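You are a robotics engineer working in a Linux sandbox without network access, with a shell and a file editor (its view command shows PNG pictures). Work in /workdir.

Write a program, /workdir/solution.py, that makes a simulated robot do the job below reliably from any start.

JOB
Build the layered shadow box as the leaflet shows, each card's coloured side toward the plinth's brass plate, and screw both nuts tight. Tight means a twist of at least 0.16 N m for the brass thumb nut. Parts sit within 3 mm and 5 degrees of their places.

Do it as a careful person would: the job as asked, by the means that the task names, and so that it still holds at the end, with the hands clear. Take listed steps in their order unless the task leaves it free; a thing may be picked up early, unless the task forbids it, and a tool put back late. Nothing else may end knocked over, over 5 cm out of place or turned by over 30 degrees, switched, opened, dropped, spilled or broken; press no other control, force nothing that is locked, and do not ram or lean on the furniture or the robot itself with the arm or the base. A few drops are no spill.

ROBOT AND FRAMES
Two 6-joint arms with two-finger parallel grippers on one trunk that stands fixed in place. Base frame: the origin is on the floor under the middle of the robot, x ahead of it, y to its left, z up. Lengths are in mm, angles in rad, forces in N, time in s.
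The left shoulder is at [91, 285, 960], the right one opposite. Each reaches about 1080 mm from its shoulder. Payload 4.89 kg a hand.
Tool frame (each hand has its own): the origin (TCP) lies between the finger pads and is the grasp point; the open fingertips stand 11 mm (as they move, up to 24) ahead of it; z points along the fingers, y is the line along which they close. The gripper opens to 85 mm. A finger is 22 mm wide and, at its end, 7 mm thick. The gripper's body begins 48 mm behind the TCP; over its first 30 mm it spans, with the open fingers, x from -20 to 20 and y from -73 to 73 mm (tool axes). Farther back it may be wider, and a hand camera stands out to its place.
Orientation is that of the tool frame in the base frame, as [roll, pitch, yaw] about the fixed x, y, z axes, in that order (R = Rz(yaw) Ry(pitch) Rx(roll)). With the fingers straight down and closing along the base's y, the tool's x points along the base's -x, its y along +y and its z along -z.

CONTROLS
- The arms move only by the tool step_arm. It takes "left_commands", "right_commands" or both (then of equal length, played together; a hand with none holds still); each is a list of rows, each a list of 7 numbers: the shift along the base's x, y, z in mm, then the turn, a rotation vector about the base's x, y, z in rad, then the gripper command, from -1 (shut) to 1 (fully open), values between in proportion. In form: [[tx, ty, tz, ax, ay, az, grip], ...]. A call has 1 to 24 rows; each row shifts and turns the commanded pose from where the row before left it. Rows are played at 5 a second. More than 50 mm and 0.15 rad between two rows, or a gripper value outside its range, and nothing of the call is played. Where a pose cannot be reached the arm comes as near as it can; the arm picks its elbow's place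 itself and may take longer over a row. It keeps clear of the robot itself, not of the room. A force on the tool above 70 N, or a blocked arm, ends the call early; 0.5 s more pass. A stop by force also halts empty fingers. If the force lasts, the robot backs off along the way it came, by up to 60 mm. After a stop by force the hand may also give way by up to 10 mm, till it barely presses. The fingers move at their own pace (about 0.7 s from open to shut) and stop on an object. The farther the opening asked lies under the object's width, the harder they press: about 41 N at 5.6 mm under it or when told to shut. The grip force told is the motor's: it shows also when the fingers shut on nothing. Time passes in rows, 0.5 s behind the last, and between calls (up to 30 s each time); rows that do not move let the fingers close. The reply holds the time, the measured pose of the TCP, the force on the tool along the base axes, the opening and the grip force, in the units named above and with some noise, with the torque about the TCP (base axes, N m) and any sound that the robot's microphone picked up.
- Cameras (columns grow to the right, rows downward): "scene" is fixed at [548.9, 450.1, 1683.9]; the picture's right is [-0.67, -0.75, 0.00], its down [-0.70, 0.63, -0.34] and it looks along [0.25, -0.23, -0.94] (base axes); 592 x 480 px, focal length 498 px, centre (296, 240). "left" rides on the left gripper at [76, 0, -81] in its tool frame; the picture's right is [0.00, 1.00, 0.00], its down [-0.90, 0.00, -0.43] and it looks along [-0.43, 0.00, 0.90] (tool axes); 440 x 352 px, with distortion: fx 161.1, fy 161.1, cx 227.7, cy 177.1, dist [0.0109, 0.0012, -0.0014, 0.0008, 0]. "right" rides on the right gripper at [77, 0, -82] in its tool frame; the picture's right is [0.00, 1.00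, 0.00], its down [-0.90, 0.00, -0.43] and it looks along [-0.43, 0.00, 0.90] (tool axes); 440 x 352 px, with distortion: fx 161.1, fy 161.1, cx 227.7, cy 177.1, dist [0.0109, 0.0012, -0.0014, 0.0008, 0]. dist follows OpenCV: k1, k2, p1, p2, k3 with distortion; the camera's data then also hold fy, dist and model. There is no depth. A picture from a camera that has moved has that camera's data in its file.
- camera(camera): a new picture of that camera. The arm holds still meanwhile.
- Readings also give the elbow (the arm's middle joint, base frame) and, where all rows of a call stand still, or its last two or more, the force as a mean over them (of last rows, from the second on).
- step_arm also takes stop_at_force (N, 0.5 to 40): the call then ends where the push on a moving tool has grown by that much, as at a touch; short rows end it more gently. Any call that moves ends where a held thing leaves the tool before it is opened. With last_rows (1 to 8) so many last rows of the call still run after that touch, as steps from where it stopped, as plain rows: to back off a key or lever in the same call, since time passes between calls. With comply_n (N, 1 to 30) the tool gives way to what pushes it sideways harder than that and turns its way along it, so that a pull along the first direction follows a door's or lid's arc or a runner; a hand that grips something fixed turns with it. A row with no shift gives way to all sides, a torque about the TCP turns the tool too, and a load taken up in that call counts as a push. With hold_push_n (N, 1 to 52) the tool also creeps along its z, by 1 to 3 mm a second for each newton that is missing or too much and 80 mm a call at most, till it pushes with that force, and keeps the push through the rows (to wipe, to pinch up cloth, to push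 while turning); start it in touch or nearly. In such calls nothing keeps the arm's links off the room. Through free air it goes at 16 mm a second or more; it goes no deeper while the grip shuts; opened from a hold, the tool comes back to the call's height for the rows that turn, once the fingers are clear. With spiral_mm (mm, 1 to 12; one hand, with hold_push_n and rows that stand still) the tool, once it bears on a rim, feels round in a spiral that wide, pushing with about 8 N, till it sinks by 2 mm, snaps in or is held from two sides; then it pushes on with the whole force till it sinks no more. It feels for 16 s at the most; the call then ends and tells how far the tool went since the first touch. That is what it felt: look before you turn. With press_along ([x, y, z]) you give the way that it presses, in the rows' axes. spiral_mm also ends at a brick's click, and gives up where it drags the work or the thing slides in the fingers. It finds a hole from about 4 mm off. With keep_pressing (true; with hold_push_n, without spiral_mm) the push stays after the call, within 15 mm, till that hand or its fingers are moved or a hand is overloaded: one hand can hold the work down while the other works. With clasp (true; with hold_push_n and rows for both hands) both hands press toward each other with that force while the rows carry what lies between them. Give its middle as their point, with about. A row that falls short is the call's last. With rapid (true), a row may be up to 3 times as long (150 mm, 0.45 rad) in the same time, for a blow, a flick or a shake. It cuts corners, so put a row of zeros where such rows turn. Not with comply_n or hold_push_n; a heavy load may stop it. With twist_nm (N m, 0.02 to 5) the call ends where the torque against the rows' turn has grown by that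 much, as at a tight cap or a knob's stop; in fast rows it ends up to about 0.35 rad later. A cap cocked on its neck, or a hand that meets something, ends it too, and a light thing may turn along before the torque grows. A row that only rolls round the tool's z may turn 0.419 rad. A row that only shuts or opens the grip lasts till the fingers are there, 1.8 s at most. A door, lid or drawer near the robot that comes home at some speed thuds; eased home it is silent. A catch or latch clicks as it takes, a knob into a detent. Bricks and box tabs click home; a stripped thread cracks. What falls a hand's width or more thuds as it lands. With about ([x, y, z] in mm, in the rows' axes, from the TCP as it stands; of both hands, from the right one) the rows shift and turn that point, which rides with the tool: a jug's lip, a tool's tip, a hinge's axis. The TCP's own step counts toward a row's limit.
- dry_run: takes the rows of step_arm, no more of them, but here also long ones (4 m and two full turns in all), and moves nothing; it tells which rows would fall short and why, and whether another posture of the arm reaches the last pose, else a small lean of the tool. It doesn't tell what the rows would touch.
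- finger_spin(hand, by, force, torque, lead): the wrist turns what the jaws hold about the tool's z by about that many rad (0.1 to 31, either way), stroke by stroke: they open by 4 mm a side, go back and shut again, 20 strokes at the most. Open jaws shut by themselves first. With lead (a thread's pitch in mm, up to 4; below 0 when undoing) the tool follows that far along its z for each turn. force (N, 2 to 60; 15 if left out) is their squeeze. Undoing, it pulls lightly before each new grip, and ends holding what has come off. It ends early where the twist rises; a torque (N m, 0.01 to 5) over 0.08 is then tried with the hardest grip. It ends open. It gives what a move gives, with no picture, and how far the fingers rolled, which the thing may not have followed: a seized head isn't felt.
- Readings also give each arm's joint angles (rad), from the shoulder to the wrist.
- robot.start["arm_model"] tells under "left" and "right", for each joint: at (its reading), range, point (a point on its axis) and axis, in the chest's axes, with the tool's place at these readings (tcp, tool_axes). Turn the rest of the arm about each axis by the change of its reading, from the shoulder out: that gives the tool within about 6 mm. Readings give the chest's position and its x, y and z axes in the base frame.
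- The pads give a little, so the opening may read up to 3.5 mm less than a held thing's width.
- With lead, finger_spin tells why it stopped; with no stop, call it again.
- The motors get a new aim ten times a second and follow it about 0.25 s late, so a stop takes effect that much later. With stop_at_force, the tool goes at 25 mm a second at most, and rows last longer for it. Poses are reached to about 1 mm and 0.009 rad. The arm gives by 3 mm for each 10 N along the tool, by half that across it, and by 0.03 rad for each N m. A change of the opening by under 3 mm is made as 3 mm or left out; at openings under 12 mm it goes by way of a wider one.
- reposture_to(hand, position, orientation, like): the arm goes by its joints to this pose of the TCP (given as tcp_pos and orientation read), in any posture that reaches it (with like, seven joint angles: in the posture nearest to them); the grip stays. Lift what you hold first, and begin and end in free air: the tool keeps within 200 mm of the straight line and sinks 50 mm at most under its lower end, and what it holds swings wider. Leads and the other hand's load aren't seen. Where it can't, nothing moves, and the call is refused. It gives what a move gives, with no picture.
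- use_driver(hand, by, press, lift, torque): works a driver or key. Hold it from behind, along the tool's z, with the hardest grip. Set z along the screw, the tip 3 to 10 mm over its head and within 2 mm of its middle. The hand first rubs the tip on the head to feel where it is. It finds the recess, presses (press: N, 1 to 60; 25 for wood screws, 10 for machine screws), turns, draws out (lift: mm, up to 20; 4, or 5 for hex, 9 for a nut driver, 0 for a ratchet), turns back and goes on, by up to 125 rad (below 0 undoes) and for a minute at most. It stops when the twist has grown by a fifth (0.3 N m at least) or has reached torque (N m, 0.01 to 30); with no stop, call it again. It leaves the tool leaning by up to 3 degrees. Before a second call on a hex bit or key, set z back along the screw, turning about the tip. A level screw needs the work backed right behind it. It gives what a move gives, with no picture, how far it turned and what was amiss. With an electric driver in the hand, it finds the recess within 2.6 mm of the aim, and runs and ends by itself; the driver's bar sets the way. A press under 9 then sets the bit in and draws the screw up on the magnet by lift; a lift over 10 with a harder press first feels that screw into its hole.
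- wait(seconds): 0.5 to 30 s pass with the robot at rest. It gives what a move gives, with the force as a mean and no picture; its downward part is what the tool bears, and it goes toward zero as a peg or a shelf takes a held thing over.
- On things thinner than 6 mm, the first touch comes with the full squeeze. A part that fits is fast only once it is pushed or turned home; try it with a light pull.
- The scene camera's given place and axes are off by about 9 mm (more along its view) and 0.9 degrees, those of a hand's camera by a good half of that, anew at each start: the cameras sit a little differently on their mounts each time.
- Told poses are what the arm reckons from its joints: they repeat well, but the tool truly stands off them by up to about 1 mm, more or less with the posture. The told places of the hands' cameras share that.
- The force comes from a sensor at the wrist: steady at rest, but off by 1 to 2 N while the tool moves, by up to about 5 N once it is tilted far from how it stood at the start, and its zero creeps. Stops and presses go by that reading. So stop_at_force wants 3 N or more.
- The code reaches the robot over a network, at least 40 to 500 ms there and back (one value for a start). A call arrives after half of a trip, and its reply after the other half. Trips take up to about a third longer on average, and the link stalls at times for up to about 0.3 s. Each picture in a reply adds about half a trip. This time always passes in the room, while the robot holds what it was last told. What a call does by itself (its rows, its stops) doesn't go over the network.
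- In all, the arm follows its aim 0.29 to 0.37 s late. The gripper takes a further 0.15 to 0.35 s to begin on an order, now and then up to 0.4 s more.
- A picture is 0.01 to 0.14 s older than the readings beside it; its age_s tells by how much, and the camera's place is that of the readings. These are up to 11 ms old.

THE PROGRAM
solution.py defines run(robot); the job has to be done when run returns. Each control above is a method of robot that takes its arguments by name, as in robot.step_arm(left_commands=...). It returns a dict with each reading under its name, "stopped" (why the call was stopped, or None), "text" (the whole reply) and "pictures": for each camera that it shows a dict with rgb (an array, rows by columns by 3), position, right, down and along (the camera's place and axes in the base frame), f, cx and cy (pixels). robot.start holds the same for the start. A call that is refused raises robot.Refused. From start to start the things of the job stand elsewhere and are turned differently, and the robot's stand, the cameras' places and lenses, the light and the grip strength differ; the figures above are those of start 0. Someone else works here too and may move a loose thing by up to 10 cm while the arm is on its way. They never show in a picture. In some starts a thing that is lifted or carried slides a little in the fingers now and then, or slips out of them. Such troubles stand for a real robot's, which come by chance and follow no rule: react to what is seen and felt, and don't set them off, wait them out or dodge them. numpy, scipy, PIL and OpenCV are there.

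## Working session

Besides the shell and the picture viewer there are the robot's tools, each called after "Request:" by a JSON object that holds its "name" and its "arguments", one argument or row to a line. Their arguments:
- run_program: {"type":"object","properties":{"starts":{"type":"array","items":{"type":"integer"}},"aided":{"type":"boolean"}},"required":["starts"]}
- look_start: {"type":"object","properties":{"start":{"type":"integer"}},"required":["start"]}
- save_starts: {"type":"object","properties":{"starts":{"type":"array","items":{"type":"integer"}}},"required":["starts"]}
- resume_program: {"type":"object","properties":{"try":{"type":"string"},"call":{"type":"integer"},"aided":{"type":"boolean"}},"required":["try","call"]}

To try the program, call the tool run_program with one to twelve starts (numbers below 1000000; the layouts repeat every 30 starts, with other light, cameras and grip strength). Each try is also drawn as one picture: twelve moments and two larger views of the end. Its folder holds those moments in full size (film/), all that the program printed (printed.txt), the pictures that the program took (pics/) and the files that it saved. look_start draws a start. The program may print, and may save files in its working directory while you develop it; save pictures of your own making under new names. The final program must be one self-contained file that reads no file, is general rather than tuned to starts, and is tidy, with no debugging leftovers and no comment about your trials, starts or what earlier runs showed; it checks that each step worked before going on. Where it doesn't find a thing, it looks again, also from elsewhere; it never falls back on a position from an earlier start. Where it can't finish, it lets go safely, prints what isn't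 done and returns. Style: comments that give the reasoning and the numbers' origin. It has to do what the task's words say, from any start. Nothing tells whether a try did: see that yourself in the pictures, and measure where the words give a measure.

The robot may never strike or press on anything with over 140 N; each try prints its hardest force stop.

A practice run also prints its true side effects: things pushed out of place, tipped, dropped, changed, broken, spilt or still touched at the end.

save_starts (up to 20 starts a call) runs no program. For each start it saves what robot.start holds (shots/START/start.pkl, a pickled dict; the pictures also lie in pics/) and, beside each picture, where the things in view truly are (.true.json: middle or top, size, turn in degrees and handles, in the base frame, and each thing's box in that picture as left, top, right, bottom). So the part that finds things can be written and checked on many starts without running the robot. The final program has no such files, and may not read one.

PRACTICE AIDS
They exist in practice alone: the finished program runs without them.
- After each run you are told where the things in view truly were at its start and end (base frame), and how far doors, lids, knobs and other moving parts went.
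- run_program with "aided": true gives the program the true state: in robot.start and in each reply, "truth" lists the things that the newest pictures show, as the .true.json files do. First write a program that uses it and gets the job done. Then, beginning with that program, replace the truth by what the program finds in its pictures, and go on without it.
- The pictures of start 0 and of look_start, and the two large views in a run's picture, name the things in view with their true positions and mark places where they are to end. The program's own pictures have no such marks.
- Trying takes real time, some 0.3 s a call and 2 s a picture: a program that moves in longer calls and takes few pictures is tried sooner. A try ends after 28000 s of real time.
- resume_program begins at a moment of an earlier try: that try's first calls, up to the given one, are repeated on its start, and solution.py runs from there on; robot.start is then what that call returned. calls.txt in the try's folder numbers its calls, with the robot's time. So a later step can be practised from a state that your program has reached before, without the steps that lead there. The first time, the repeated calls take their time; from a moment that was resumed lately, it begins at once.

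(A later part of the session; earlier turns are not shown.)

Request:
{"name": "run_program", "arguments": {
  "starts": [361,368,375,387,373,382,379,386],
  "aided": true
}}

```text
start 361: the program ran to its end; ended at 1724 s after 561 calls; force stops 0; side effects: none; picture: runs/027_start361/film.png
truly, at the start (base frame, mm): weighted plinth middle [855.0, 255.0, 820.0], turned -90.0 degrees; grooved side wall middle [719.0, 73.0, 799.0], turned 180.0 degrees; grooved side wall middle [659.0, 73.0, 799.0], turned 0.0 degrees; yellow sky card middle [790.0, 437.0, 799.0], turned -90.0 degrees; pink mountain card middle [795.0, 73.0, 799.0], turned -90.0 degrees; purple hill card middle [930.0, 437.0, 799.0], turned -90.0 degrees; blue sail card middle [930.0, 73.0, 799.0], turned -90.0 degrees; green tree card middle [860.0, 437.0, 799.0], turned -90.0 degrees; black grass card middle [720.0, 437.0, 799.0], turned -90.0 degrees; clear pane middle [862.0, 73.0, 799.0], turned -90.0 degrees; crested roof middle [694.0, 255.0, 768.0], turned -90.0 degrees; brass thumb nut middle [828.0, 525.0, 752.0], turned 175.0 degrees; brass thumb nut middle [825.0, 381.0, 756.0], turned 149.0 degrees
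truly, at the end (base frame, mm): weighted plinth middle [855.0, 255.0, 820.0], turned -90.0 degrees; grooved side wall middle [855.0, 188.0, 819.0], turned 90.0 degrees; grooved side wall middle [855.0, 322.0, 819.0], turned -90.0 degrees; yellow sky card middle [897.0, 254.0, 819.0], turned -90.0 degrees; pink mountain card middle [883.0, 256.0, 819.0], turned -90.0 degrees; purple hill card middle [869.0, 255.0, 819.0], turned -90.0 degrees; blue sail card middle [855.0, 255.0, 819.0], turned -90.0 degrees; green tree card middle [841.0, 255.0, 819.0], turned -90.0 degrees; black grass card middle [827.0, 255.0, 819.0], turned -90.0 degrees; clear pane middle [813.0, 255.0, 819.0], turned -90.0 degrees; crested roof middle [854.0, 255.0, 889.0], turned 90.0 degrees; brass thumb nut middle [668.0, 107.0, 761.0], turned -121.0 degrees; brass thumb nut middle [649.0, 395.0, 756.0], turned 33.0 degrees
Trying again, because the nut is not where it was.
Looking for it, because the wall was dropped.
Looking for it, because the purple card was dropped.
Looking for it, because the blue card was dropped.
Looking for it, because the roof was dropped.
The shadow box is built and both nuts are tight.

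start 368: the program ran to its end; ended at 1136 s after 419 calls; force stops 0; side effects: none; picture: runs/027_start368/film.png
truly, at the start (base frame, mm): weighted plinth middle [855.0, 305.0, 820.0], turned -90.0 degrees; grooved side wall middle [719.0, 123.0, 799.0], turned -180.0 degrees; grooved side wall middle [659.0, 123.0, 799.0], turned 0.0 degrees; yellow sky card middle [790.0, 487.0, 799.0], turned -90.0 degrees; pink mountain card middle [795.0, 123.0, 799.0], turned -90.0 degrees; purple hill card middle [930.0, 487.0, 799.0], turned -90.0 degrees; blue sail card middle [930.0, 123.0, 799.0], turned -90.0 degrees; green tree card middle [860.0, 487.0, 799.0], turned -90.0 degrees; black grass card middle [720.0, 487.0, 799.0], turned -90.0 degrees; clear pane middle [862.0, 123.0, 799.0], turned -90.0 degrees; crested roof middle [694.0, 305.0, 768.0], turned -90.0 degrees; brass thumb nut middle [753.0, 538.0, 756.0], turned 154.0 degrees; brass thumb nut middle [600.0, 396.0, 750.0], turned 165.0 degrees
truly, at the end (base frame, mm): weighted plinth middle [855.0, 305.0, 820.0], turned -90.0 degrees; grooved side wall middle [855.0, 238.0, 819.0], turned 90.0 degrees; grooved side wall middle [855.0, 372.0, 819.0], turned -90.0 degrees; yellow sky card middle [897.0, 305.0, 819.0], turned -90.0 degrees; pink mountain card middle [883.0, 304.0, 819.0], turned -90.0 degrees; purple hill card middle [869.0, 305.0, 819.0], turned -90.0 degrees; blue sail card middle [855.0, 305.0, 819.0], turned -90.0 degrees; green tree card middle [841.0, 304.0, 819.0], turned -90.0 degrees; black grass card middle [827.0, 305.0, 819.0], turned -90.0 degrees; clear pane middle [813.0, 305.0, 819.0], turned -90.0 degrees; crested roof middle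 [854.0, 305.0, 889.0], turned 90.0 degrees; brass thumb nut middle [753.0, 538.0, 756.0], turned 154.0 degrees; brass thumb nut middle [600.0, 396.0, 750.0], turned 165.0 degrees; cream project board middle [790.0, 305.0, 754.0], turned -90.0 degrees
Looking for it, because the yellow card was dropped.
Trying again, because the green card is not where it was.
Looking for it, because the green card was dropped.
Looking for it, because the clear pane was dropped.
The shadow box is built and both nuts are tight.

start 375: the program ran to its end; ended at 1325 s after 465 calls; force stops 0; side effects: none; picture: runs/027_start375/film.png
truly, at the start (base frame, mm): weighted plinth middle [855.0, 255.0, 820.0], turned -90.0 degrees; grooved side wall middle [719.0, 73.0, 799.0], turned -180.0 degrees; grooved side wall middle [659.0, 73.0, 799.0], turned 0.0 degrees; yellow sky card middle [790.0, 437.0, 799.0], turned -90.0 degrees; pink mountain card middle [795.0, 73.0, 799.0], turned -90.0 degrees; purple hill card middle [930.0, 437.0, 799.0], turned -90.0 degrees; blue sail card middle [930.0, 73.0, 799.0], turned -90.0 degrees; green tree card middle [860.0, 437.0, 799.0], turned -90.0 degrees; black grass card middle [720.0, 437.0, 799.0], turned -90.0 degrees; clear pane middle [862.0, 73.0, 799.0], turned -90.0 degrees; crested roof middle [694.0, 255.0, 768.0], turned -90.0 degrees; brass thumb nut middle [793.0, 558.0, 747.0], turned 72.0 degrees; brass thumb nut middle [601.0, 79.0, 749.0], turned 168.0 degrees; cream project board middle [790.0, 255.0, 754.0], turned -90.0 degrees
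truly, at the end (base frame, mm): weighted plinth middle [855.0, 255.0, 820.0], turned -90.0 degrees; grooved side wall middle [855.0, 188.0, 819.0], turned 90.0 degrees; grooved side wall middle [855.0, 322.0, 819.0], turned -90.0 degrees; yellow sky card middle [897.0, 255.0, 819.0], turned -90.0 degrees; pink mountain card middle [883.0, 256.0, 819.0], turned -90.0 degrees; purple hill card middle [869.0, 255.0, 819.0], turned -90.0 degrees; blue sail card middle [856.0, 255.0, 819.0], turned -90.0 degrees; green tree card middle [842.0, 256.0, 819.0], turned -90.0 degrees; black grass card middle [828.0, 255.0, 819.0], turned -90.0 degrees; clear pane middle [813.0, 255.0, 819.0], turned -90.0 degrees; crested roof middle [855.0, 256.0, 889.0], turned 90.0 degrees; brass thumb nut middle [793.0, 558.0, 747.0], turned 72.0 degrees; brass thumb nut middle [601.0, 79.0, 749.0], turned 168.0 degrees
Looking for it, because the yellow card was dropped.
Looking for it, because the purple card was dropped.
Looking for it, because the black card was dropped.
Looking for it, because the clear pane was dropped.
The shadow box is built and both nuts are tight.

start 387: the program ran to its end; ended at 246 s after 94 calls; force stops 0; side effects: none; picture: runs/027_start387/film.png
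truly, at the start (base frame, mm): weighted plinth middle [905.0, 305.0, 820.0], turned -90.0 degrees; grooved side wall middle [769.0, 123.0, 799.0], turned 180.0 degrees; grooved side wall middle [709.0, 123.0, 799.0], turned 0.0 degrees; yellow sky card middle [840.0, 487.0, 799.0], turned -90.0 degrees; pink mountain card middle [845.0, 123.0, 799.0], turned -90.0 degrees; purple hill card middle [980.0, 487.0, 799.0], turned -90.0 degrees; blue sail card middle [980.0, 123.0, 799.0], turned -90.0 degrees; green tree card middle [910.0, 487.0, 799.0], turned -90.0 degrees; black grass card middle [770.0, 487.0, 799.0], turned -90.0 degrees; clear pane middle [912.0, 123.0, 799.0], turned -90.0 degrees; crested roof middle [744.0, 305.0, 768.0], turned -90.0 degrees; brass thumb nut middle [707.0, 458.0, 756.0], turned 79.0 degrees; brass thumb nut middle [652.0, 556.0, 751.0], turned -126.0 degrees; cream project board middle [840.0, 305.0, 754.0], turned -90.0 degrees
truly, at the end (base frame, mm): weighted plinth middle [886.0, 304.0, 820.0], turned -88.0 degrees; grooved side wall middle [769.0, 123.0, 799.0], turned 180.0 degrees; grooved side wall middle [884.0, 371.0, 819.0], turned -88.0 degrees; yellow sky card middle [840.0, 487.0, 799.0], turned -90.0 degrees; pink mountain card middle [845.0, 123.0, 799.0], turned -90.0 degrees; purple hill card middle [980.0, 487.0, 799.0], turned -90.0 degrees; blue sail card middle [980.0, 123.0, 799.0], turned -90.0 degrees; green tree card middle [910.0, 487.0, 799.0], turned -90.0 degrees; black grass card middle [770.0, 487.0, 799.0], turned -90.0 degrees; clear pane middle [912.0, 123.0, 799.0], turned -90.0 degrees; crested roof middle [744.0, 305.0, 768.0], turned -90.0 degrees; brass thumb nut middle [707.0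, 458.0, 756.0], turned 79.0 degrees; brass thumb nut middle [652.0, 556.0, 751.0], turned -125.0 degrees
Stopped, because the plinth cannot be brought within reach. Not fitted: wall, yellow card, pink card, purple card, blue card, green card, black card, clear pane, roof, nut, nut.

start 373: the program ran to its end; ended at 1475 s after 564 calls; force stops 0; side effects: none; picture: runs/027_start373/film.png
truly, at the start (base frame, mm): weighted plinth middle [838.0, 320.0, 820.0], turned 86.0 degrees; grooved side wall middle [719.0, 123.0, 799.0], turned 180.0 degrees; grooved side wall middle [659.0, 123.0, 799.0], turned 0.0 degrees; yellow sky card middle [790.0, 487.0, 799.0], turned -90.0 degrees; pink mountain card middle [795.0, 123.0, 799.0], turned -90.0 degrees; purple hill card middle [930.0, 487.0, 799.0], turned -90.0 degrees; blue sail card middle [930.0, 123.0, 799.0], turned -90.0 degrees; green tree card middle [860.0, 487.0, 799.0], turned -90.0 degrees; black grass card middle [720.0, 487.0, 799.0], turned -90.0 degrees; clear pane middle [862.0, 123.0, 799.0], turned -90.0 degrees; crested roof middle [694.0, 305.0, 768.0], turned -90.0 degrees; brass thumb nut middle [624.0, 534.0, 756.0], turned -155.0 degrees; brass thumb nut middle [687.0, 549.0, 756.0], turned 141.0 degrees
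truly, at the end (base frame, mm): weighted plinth middle [835.0, 321.0, 820.0], turned 85.0 degrees; grooved side wall middle [829.0, 254.0, 819.0], turned 85.0 degrees; grooved side wall middle [841.0, 388.0, 819.0], turned -95.0 degrees; yellow sky card middle [793.0, 325.0, 819.0], turned 85.0 degrees; pink mountain card middle [807.0, 324.0, 819.0], turned 85.0 degrees; purple hill card middle [821.0, 322.0, 819.0], turned 84.0 degrees; blue sail card middle [834.0, 321.0, 819.0], turned 85.0 degrees; green tree card middle [848.0, 320.0, 819.0], turned 85.0 degrees; black grass card middle [863.0, 319.0, 819.0], turned 84.0 degrees; clear pane middle [877.0, 318.0, 819.0], turned -96.0 degrees; crested roof middle [835.0, 322.0, 889.0], turned 85.0 degrees; brass thumb nut middle [624.0, 534.0, 756.0], turned -155.0 degrees; brass thumb nut middle [687.0, 549.0, 756.0], turned 141.0 degrees; cream project board middle [790.0, 305.0, 754.0], turned -90.0 degrees
Looking for it, because the yellow card was dropped.
Looking for it, because the purple card was dropped.
Looking for it, because the blue card was dropped.
Looking for it, because the green card was dropped.
Looking for it, because the clear pane was dropped.
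The shadow box is built and both nuts are tight.

start 382: the program ran to its end; ended at 953 s after 398 calls; force stops 0; side effects: none; picture: runs/027_start382/film.png
truly, at the start (base frame, mm): weighted plinth middle [855.0, 255.0, 820.0], turned -90.0 degrees; grooved side wall middle [719.0, 73.0, 799.0], turned 180.0 degrees; grooved side wall middle [659.0, 73.0, 799.0], turned 0.0 degrees; yellow sky card middle [790.0, 437.0, 799.0], turned -90.0 degrees; pink mountain card middle [795.0, 73.0, 799.0], turned -90.0 degrees; purple hill card middle [930.0, 437.0, 799.0], turned -90.0 degrees; blue sail card middle [930.0, 73.0, 799.0], turned -90.0 degrees; green tree card middle [860.0, 437.0, 799.0], turned -90.0 degrees; black grass card middle [720.0, 437.0, 799.0], turned -90.0 degrees; clear pane middle [862.0, 73.0, 799.0], turned -90.0 degrees; crested roof middle [694.0, 255.0, 768.0], turned -90.0 degrees; brass thumb nut middle [852.0, 547.0, 747.0], turned -107.0 degrees; brass thumb nut middle [900.0, 431.0, 756.0], turned -162.0 degrees
truly, at the end (base frame, mm): weighted plinth middle [855.0, 255.0, 820.0], turned -90.0 degrees; grooved side wall middle [855.0, 188.0, 819.0], turned 90.0 degrees; grooved side wall middle [855.0, 322.0, 819.0], turned -90.0 degrees; yellow sky card middle [897.0, 255.0, 819.0], turned -90.0 degrees; pink mountain card middle [883.0, 255.0, 819.0], turned -90.0 degrees; purple hill card middle [869.0, 255.0, 819.0], turned -90.0 degrees; blue sail card middle [855.0, 255.0, 819.0], turned -90.0 degrees; green tree card middle [841.0, 255.0, 819.0], turned -90.0 degrees; black grass card middle [827.0, 255.0, 819.0], turned -90.0 degrees; clear pane middle [813.0, 254.0, 819.0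], turned -90.0 degrees; crested roof middle [855.0, 255.0, 889.0], turned 90.0 degrees; brass thumb nut middle [852.0, 547.0, 747.0], turned -107.0 degrees; brass thumb nut middle [900.0, 431.0, 756.0], turned -162.0 degrees
Looking for it, because the green card was dropped.
Looking for it, because the black card was dropped.
Looking for it, because the clear pane was dropped.
The shadow box is built and both nuts are tight.

start 379: the program ran to its end; ended at 1117 s after 447 calls; force stops 0; side effects: none; picture: runs/027_start379/film.png
truly, at the start (base frame, mm): weighted plinth middle [855.0, 355.0, 820.0], turned -90.0 degrees; grooved side wall middle [719.0, 173.0, 799.0], turned 180.0 degrees; grooved side wall middle [659.0, 173.0, 799.0], turned 0.0 degrees; yellow sky card middle [790.0, 537.0, 799.0], turned -90.0 degrees; pink mountain card middle [795.0, 173.0, 799.0], turned -90.0 degrees; purple hill card middle [930.0, 537.0, 799.0], turned -90.0 degrees; blue sail card middle [930.0, 173.0, 799.0], turned -90.0 degrees; green tree card middle [860.0, 537.0, 799.0], turned -90.0 degrees; black grass card middle [720.0, 537.0, 799.0], turned -90.0 degrees; clear pane middle [862.0, 173.0, 799.0], turned -90.0 degrees; crested roof middle [694.0, 355.0, 768.0], turned -90.0 degrees; brass thumb nut middle [682.0, 505.0, 756.0], turned 76.0 degrees; brass thumb nut middle [602.0, 549.0, 751.0], turned -105.0 degrees
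truly, at the end (base frame, mm): weighted plinth middle [855.0, 355.0, 820.0], turned -90.0 degrees; grooved side wall middle [855.0, 288.0, 819.0], turned 90.0 degrees; grooved side wall middle [856.0, 422.0, 819.0], turned -90.0 degrees; yellow sky card middle [898.0, 354.0, 819.0], turned -90.0 degrees; pink mountain card middle [883.0, 354.0, 819.0], turned -90.0 degrees; purple hill card middle [869.0, 355.0, 819.0], turned -90.0 degrees; blue sail card middle [856.0, 354.0, 819.0], turned -90.0 degrees; green tree card middle [841.0, 354.0, 819.0], turned -90.0 degrees; black grass card middle [828.0, 355.0, 819.0], turned -90.0 degrees; clear pane middle [814.0, 355.0, 819.0], turned -90.0 degrees; crested roof middle [855.0, 356.0, 889.0], turned -90.0 degrees; brass thumb nut middle [682.0, 505.0, 756.0], turned 76.0 degrees; brass thumb nut middle [601.0, 549.0, 751.0], turned -105.0 degrees; red hole punch knob middle [820.0, -440.0, 848.0], slid to -0.0 (shut 0.0, open 12.0); cream project board middle [790.0, 355.0, 754.0], turned -90.0 degrees
truly, parts that move: red hole punch knob slides from 0 (shut) to 12 (open) mm: -0 at the start, -0 to -0 on the way, -0 at the end
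Looking for it, because the pink card was dropped.
Trying again, because the blue card does not go into its grooves.
Looking for it, because the green card was dropped.
Looking for it, because the black card was dropped.
Trying again, because the black card is caught on something.
Looking for it, because the clear pane was dropped.
The shadow box is built and both nuts are tight.

start 386: the program ran to its end; ended at 1294 s after 472 calls; force stops 0; side effects: none; picture: runs/027_start386/film.png
truly, at the start (base frame, mm): weighted plinth middle [855.0, 255.0, 820.0], turned -90.0 degrees; grooved side wall middle [719.0, 73.0, 799.0], turned 180.0 degrees; grooved side wall middle [659.0, 73.0, 799.0], turned 0.0 degrees; yellow sky card middle [790.0, 437.0, 799.0], turned -90.0 degrees; pink mountain card middle [795.0, 73.0, 799.0], turned -90.0 degrees; purple hill card middle [930.0, 437.0, 799.0], turned -90.0 degrees; blue sail card middle [930.0, 73.0, 799.0], turned -90.0 degrees; green tree card middle [860.0, 437.0, 799.0], turned -90.0 degrees; black grass card middle [720.0, 437.0, 799.0], turned -90.0 degrees; clear pane middle [862.0, 73.0, 799.0], turned -90.0 degrees; crested roof middle [694.0, 255.0, 768.0], turned -90.0 degrees; brass thumb nut middle [642.0, 393.0, 756.0], turned 71.0 degrees; brass thumb nut middle [752.0, 443.0, 756.0], turned -33.0 degrees
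truly, at the end (base frame, mm): weighted plinth middle [855.0, 255.0, 820.0], turned -90.0 degrees; grooved side wall middle [855.0, 188.0, 819.0], turned 90.0 degrees; grooved side wall middle [855.0, 322.0, 819.0], turned -90.0 degrees; yellow sky card middle [897.0, 255.0, 819.0], turned -90.0 degrees; pink mountain card middle [883.0, 255.0, 819.0], turned -90.0 degrees; purple hill card middle [870.0, 255.0, 819.0], turned -90.0 degrees; blue sail card middle [856.0, 255.0, 819.0], turned -90.0 degrees; green tree card middle [842.0, 255.0, 819.0], turned -90.0 degrees; black grass card middle [828.0, 255.0, 819.0], turned -90.0 degrees; clear pane middle [813.0, 255.0, 819.0], turned 90.0 degrees; crested roof middle [856.0, 255.0, 889.0], turned -90.0 degrees; brass thumb nut middle [642.0, 393.0, 756.0], turned 71.0 degrees; brass thumb nut middle [752.0, 443.0, 756.0], turned -33.0 degrees
Looking for it, because the pink card was dropped.
Looking for it, because the blue card was dropped.
Looking for it, because the black card was dropped.
Looking for it, because the clear pane was dropped.
The shadow box is built and both nuts are tight.
```

```bash
cd /workdir; cut -c1-190 runs/027_start387/log.txt | tail -22; grep -h -B3 -A3 "not where it was" runs/027_start368/log.txt runs/026_start349/log.txt | cut -c1-170
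```

```text
t=27 #5 match True plinth [904.9 304.5 819.5] yaw -90.0 tilt 0.0 | err [-0.1 -0.5 -0.5] yaw -90.0 tilt 0 sup 0.50  (16s)
t=27 #5 match True wall [768.7 121.8 799.5] yaw -179.8 tilt 0.0 | err [-0.3 -1.2  0.5] yaw 180.0 tilt 0 sup 0.55  (13s)
t=27 #5 match True wall [708.4 122.  799.5] yaw 0.1 tilt 0.0 | err [-0.6 -1.   0.5] yaw 0.0 tilt 0 sup 0.61  (13s)
t=27 #5 match True nut [706.7 458.  756.5] yaw -0.4 tilt 0.0 | err [-0.3 -0.   0.5] yaw 79.0 tilt 0 sup 0.88  (4s)
t=64 #7 match True nut [706.5 457.  756.5] yaw -0.5 tilt 0.0 | err [-0.5 -1.   0.5] yaw 79.0 tilt 0 sup 0.93  (0s)
t=64 #7 hunt True nut [706.5 457.  756.5] yaw -0.5 tilt 0.0 | err [-0.5 -1.   0.5] yaw 79.0 tilt 0 sup 0.93  (24s)
t=64 #7 match True nut [652.9 554.8 750.8] yaw 133.7 tilt 50.3 | err [ 0.9 -1.2 -0.2] yaw -126.0 tilt 51 sup 0.86  (1s)
t=72 #9 match True nut [652.5 555.6 751. ] yaw -179.4 tilt 51.5 | err [ 0.5 -0.4 -0. ] yaw -126.0 tilt 51 sup 0.90  (1s)
t=72 #9 hunt True nut [652.5 555.6 751. ] yaw -179.4 tilt 51.5 | err [ 0.5 -0.4 -0. ] yaw -126.0 tilt 51 sup 0.90  (8s)
t=83 #10 confirm True wall [709.2 122.2 799.5] yaw -0.1 tilt 0.0 | err [ 0.2 -0.8  0.5] yaw 0.0 tilt 0 sup 0.78  (1s)
t=97 #11 check_load True wall [904.5 370.9 956.1] yaw -90.0 tilt 0.2 | err [-0.5 -0.1  0.1] yaw -90.0 tilt 0 sup 0.59  (1s)
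t=112 #11 thread  wall [904.8 371.5 821.3] yaw -90.3 tilt 0.2 | err [  -0.2    0.5 -134.7] yaw -90.0 tilt 0 sup 0.59  (14s)
t=116 #12 height_over_seat 0.2 wall [905.3 371.7 819.5] yaw -90.3 tilt 0.0 | err [ 0.3 -0.3  0.5] yaw -90.0 tilt 0 sup 0.72  (1s)
t=124 #13 confirm True wall [905.5 371.5 819.6] yaw -90.2 tilt 0.1 | err [ 0.5 -0.5  0.6] yaw -90.0 tilt 0 sup 0.53  (1s)
t=144 #15 find_again  plinth [901.8 305.8 819.5] yaw -88.7 tilt 0.0 | err [-0.2 -0.2 -0.5] yaw -88.0 tilt 0 sup 0.51  (5s)
t=154 #16 confirm True wall [900.  372.3 819.5] yaw -88.5 tilt 0.1 | err [-0.  -0.7  0.5] yaw -88.0 tilt 0 sup 0.55  (1s)
t=175 #18 find_again  plinth [899.6 306.3 819.5] yaw -88.0 tilt 0.0 | err [-0.4  0.3 -0.5] yaw -88.0 tilt 0 sup 0.50  (5s)
t=185 #19 confirm True wall [897.1 372.4 819.5] yaw -87.8 tilt 0.1 | err [ 0.1 -0.6  0.5] yaw -88.0 tilt 0 sup 0.55  (1s)
t=209 #21 find_again  plinth [887.2 304.6 819.5] yaw -87.9 tilt 0.0 | err [ 0.2 -0.4 -0.5] yaw -88.0 tilt 0 sup 0.54  (5s)
t=217 #22 confirm True wall [885.1 371.2 819.6] yaw -87.9 tilt 0.1 | err [ 0.1 -0.8  0.6] yaw -88.0 tilt 0 sup 0.54  (1s)
t=236 #24 find_again  plinth [885.9 304.2 819.5] yaw -88.2 tilt 0.0 | err [-0.1  0.2 -0.5] yaw -88.0 tilt 0 sup 0.54  (5s)
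PRINT Stopped, because the plinth cannot be brought within reach. Not fitted: wall, yellow card, pink card, purple card, blue card, green card, black card, clear pane, roof, nut, nut.
t=484 #42 check_load True blue card [853.6 306.7 936.5] yaw -90.0 tilt 0.4 | err [-0.4  0.7  0.5] yaw -90.0 tilt 0 sup 0.60  (3s)
t=503 #44 height_over_seat 0.2 blue card [855.3 306.  819. ] yaw -90.2 tilt 0.0 | err [ 0.3  1.  -0. ] yaw -90.0 tilt 0 sup 0.45  (2s)
t=522 #45 confirm False green card [859.8 487.2 799. ] yaw -90.1 tilt 0.1 | err [-0.2  0.2 -0. ] yaw -90.0 tilt 0 sup 0.27  (0s)
PRINT Trying again, because the green card is not where it was.
t=536 #47 find_again  green card [859.3 487.6 799. ] yaw -90.0 tilt 0.2 | err [-0.7  0.6  0. ] yaw -90.0 tilt 0 sup 0.56  (6s)
t=540 #48 confirm True green card [859.3 487.6 799. ] yaw -90.0 tilt 0.2 | err [-0.7  0.6  0. ] yaw -90.0 tilt 0 sup 0.25  (1s)
DROP green card row 4 foot [747.9 450.8 814.3]
--
t=239 #24 check_load True pink card [882.7 356.1 936.7] yaw -90.2 tilt 0.4 | err [-0.3  0.1  0.7] yaw -90.0 tilt 1 sup 0.62  (4s)
t=260 #26 height_over_seat 0.2 pink card [882.2 355.1 819. ] yaw -90.4 tilt 0.0 | err [-0.8  0.1  0. ] yaw -90.0 tilt 0 sup 0.50  (2s)
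t=265 #27 confirm False purple card [929.  536.4 799. ] yaw -90.0 tilt 0.0 | err [-1.  -0.6  0. ] yaw -90.0 tilt 0 sup 0.27  (1s)
PRINT Trying again, because the purple card is not where it was.
t=280 #29 find_again  purple card [928.8 536.5 799. ] yaw -90.1 tilt 0.2 | err [-1.2 -0.5 -0. ] yaw -90.0 tilt 0 sup 0.59  (7s)
t=284 #30 confirm True purple card [929.5 536.6 799. ] yaw -90.1 tilt 0.5 | err [-0.5 -0.4 -0. ] yaw -90.0 tilt 0 sup 0.33  (1s)
t=304 #32 check_load True purple card [868.8 354.4 936.8] yaw -90.5 tilt 0.6 | err [-0.2  0.4  0.8] yaw -90.0 tilt 1 sup 0.56  (9s)
```

```bash
cd /workdir; wc -l src/*.py; grep -n "def \|^class " src/c_job.py
```

```text
   486 src/a_base.py
   786 src/b_sight.py
   536 src/b_vision.py
   943 src/c_job.py
  2751 total
6:class World:
9:    def __init__(self, robot):
17:    def all(self, kind):
20:    def one(self, kind):
24:    def room_wall(self):
27:    def family(self, thing):
31:    def astray(self, part):
36:    def put(self, thing, pose):
44:    def supposing(self, poses):
55:    def obstacles(self, arm, *without, other_at=None):
71:class Grasps:
79:    def __init__(self, part, tool, hold, penalty, width=None):
84:    def __getitem__(self, index):
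89:    def pose(self):
93:    def clearance(self):
98:    def over(self):
105:def top_grasps(part, deeper=0):
124:def nut_grasps(nut, heading, lean=0.0, tip=0.0, aside=0.0, depth=6.5):
137:def edge_grasps(part, edge, side, offset, lean, tip=0.0, aside=0.0, depth=16.0):
155:def rim_grasps(part):
162:def bar_grasps(card, bar, face, side, offset, lean, tip, depth):
179:def search(rate, limits, dice, repeats=2):
202:def wall_seat(end):
206:def card_seat(layer):
210:def nut_seat(end):
220:def both(one, other):
226:class Job:
227:    def __init__(self, robot):
239:    def plinth(self):
244:    def rate(self, stages, opening, *ignored, helper_at=None):
260:    def lift(self, grasps):
269:    def rate_taking(self, grasps):
281:    def rate_fitting(self, part, holds, seat):
290:    def room_under(self, poses):
295:    def choose_top_grasp(self, part, seats):
305:    def choose_any_grasp(self, part):
307:        def best(kind, *limits):
308:            def rate(*numbers):
322:    def choose_nut_grasp(self, nut, rests):
324:        def rate_setting(holds):
328:        def rate(*numbers):
341:    def park(self, arm):
344:    def grip(self, arm, grasp):
366:    def take(self, grasp):
374:    def hover(self, seat):
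378:        def goal():
392:    def off_seat(self, part, seat):
396:    def lower(self, seat, height, force, speed=25.0):
409:    def thread(self, seat, height, enough, force, speed):
423:    def thread_roof(self, seat):
439:    def back_off(self, distance=35.0):
452:    def press_home(self, part):
474:    def attempt(self, step, part):
491:    def landings(self, part):
500:    def at_seat(self, part):
504:    def recover(self, part, guesses):
525:    def meeting(self, giver, taker, grasps, least):
552:    def hand_over(self, giver, taker, wanted):
573:    def show(self, part):
585:    def fitting_grasps(self, part):
589:    def helping_grasps(self, part):
596:    def regrasp(self, part):
618:    def fit(self, part):
654:    def lower_card(self, seat):
665:    def within_reach(self, pose, reserve):
672:    def better_plinth_pose(self):
689:    def plinth_way(self, goal):
706:    def drag_plinth(self, wall):
733:    def spin_grasp(self, nut):
739:    def free_spot(self, nut):
750:    def plan_staging(self, nut):
772:    def rake(self, nut):
777:        def stages(side, *numbers):
783:        def rate(*numbers):
799:    def stage_nut(self, nut):
813:    def rescue_nuts(self):
822:    def spin(self, direction, **options):
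834:    def put_on_rod(self, nut):
852:    def fit_nut(self, nut):
875:    def build(self):
905:    def bring_back(self, arm):
918:    def withdraw(self):
933:def run(robot):
```

```bash
cd /workdir; cat dev/build.sh; ls runs | tail -30; diff -rq src /tmp/src_027
```

```text
#!/bin/bash
# dev/build.sh [extra files]: writes solution.py
cd /workdir; cat src/a_base.py src/b_vision.py src/b_sight.py src/c_job.py "$@" > solution.py; python -m py_compile solution.py && wc -l solution.py
024_start287
024_start288
024_start292
024_start293
024_start295
024_start296
025_start300
025_start302
025_start305
025_start307
025_start310
025_start314
025_start316
025_start321
026_start330
026_start334
026_start336
026_start339
026_start343
026_start347
026_start348
026_start349
027_start361
027_start368
027_start373
027_start375
027_start379
027_start382
027_start386
027_start387
```

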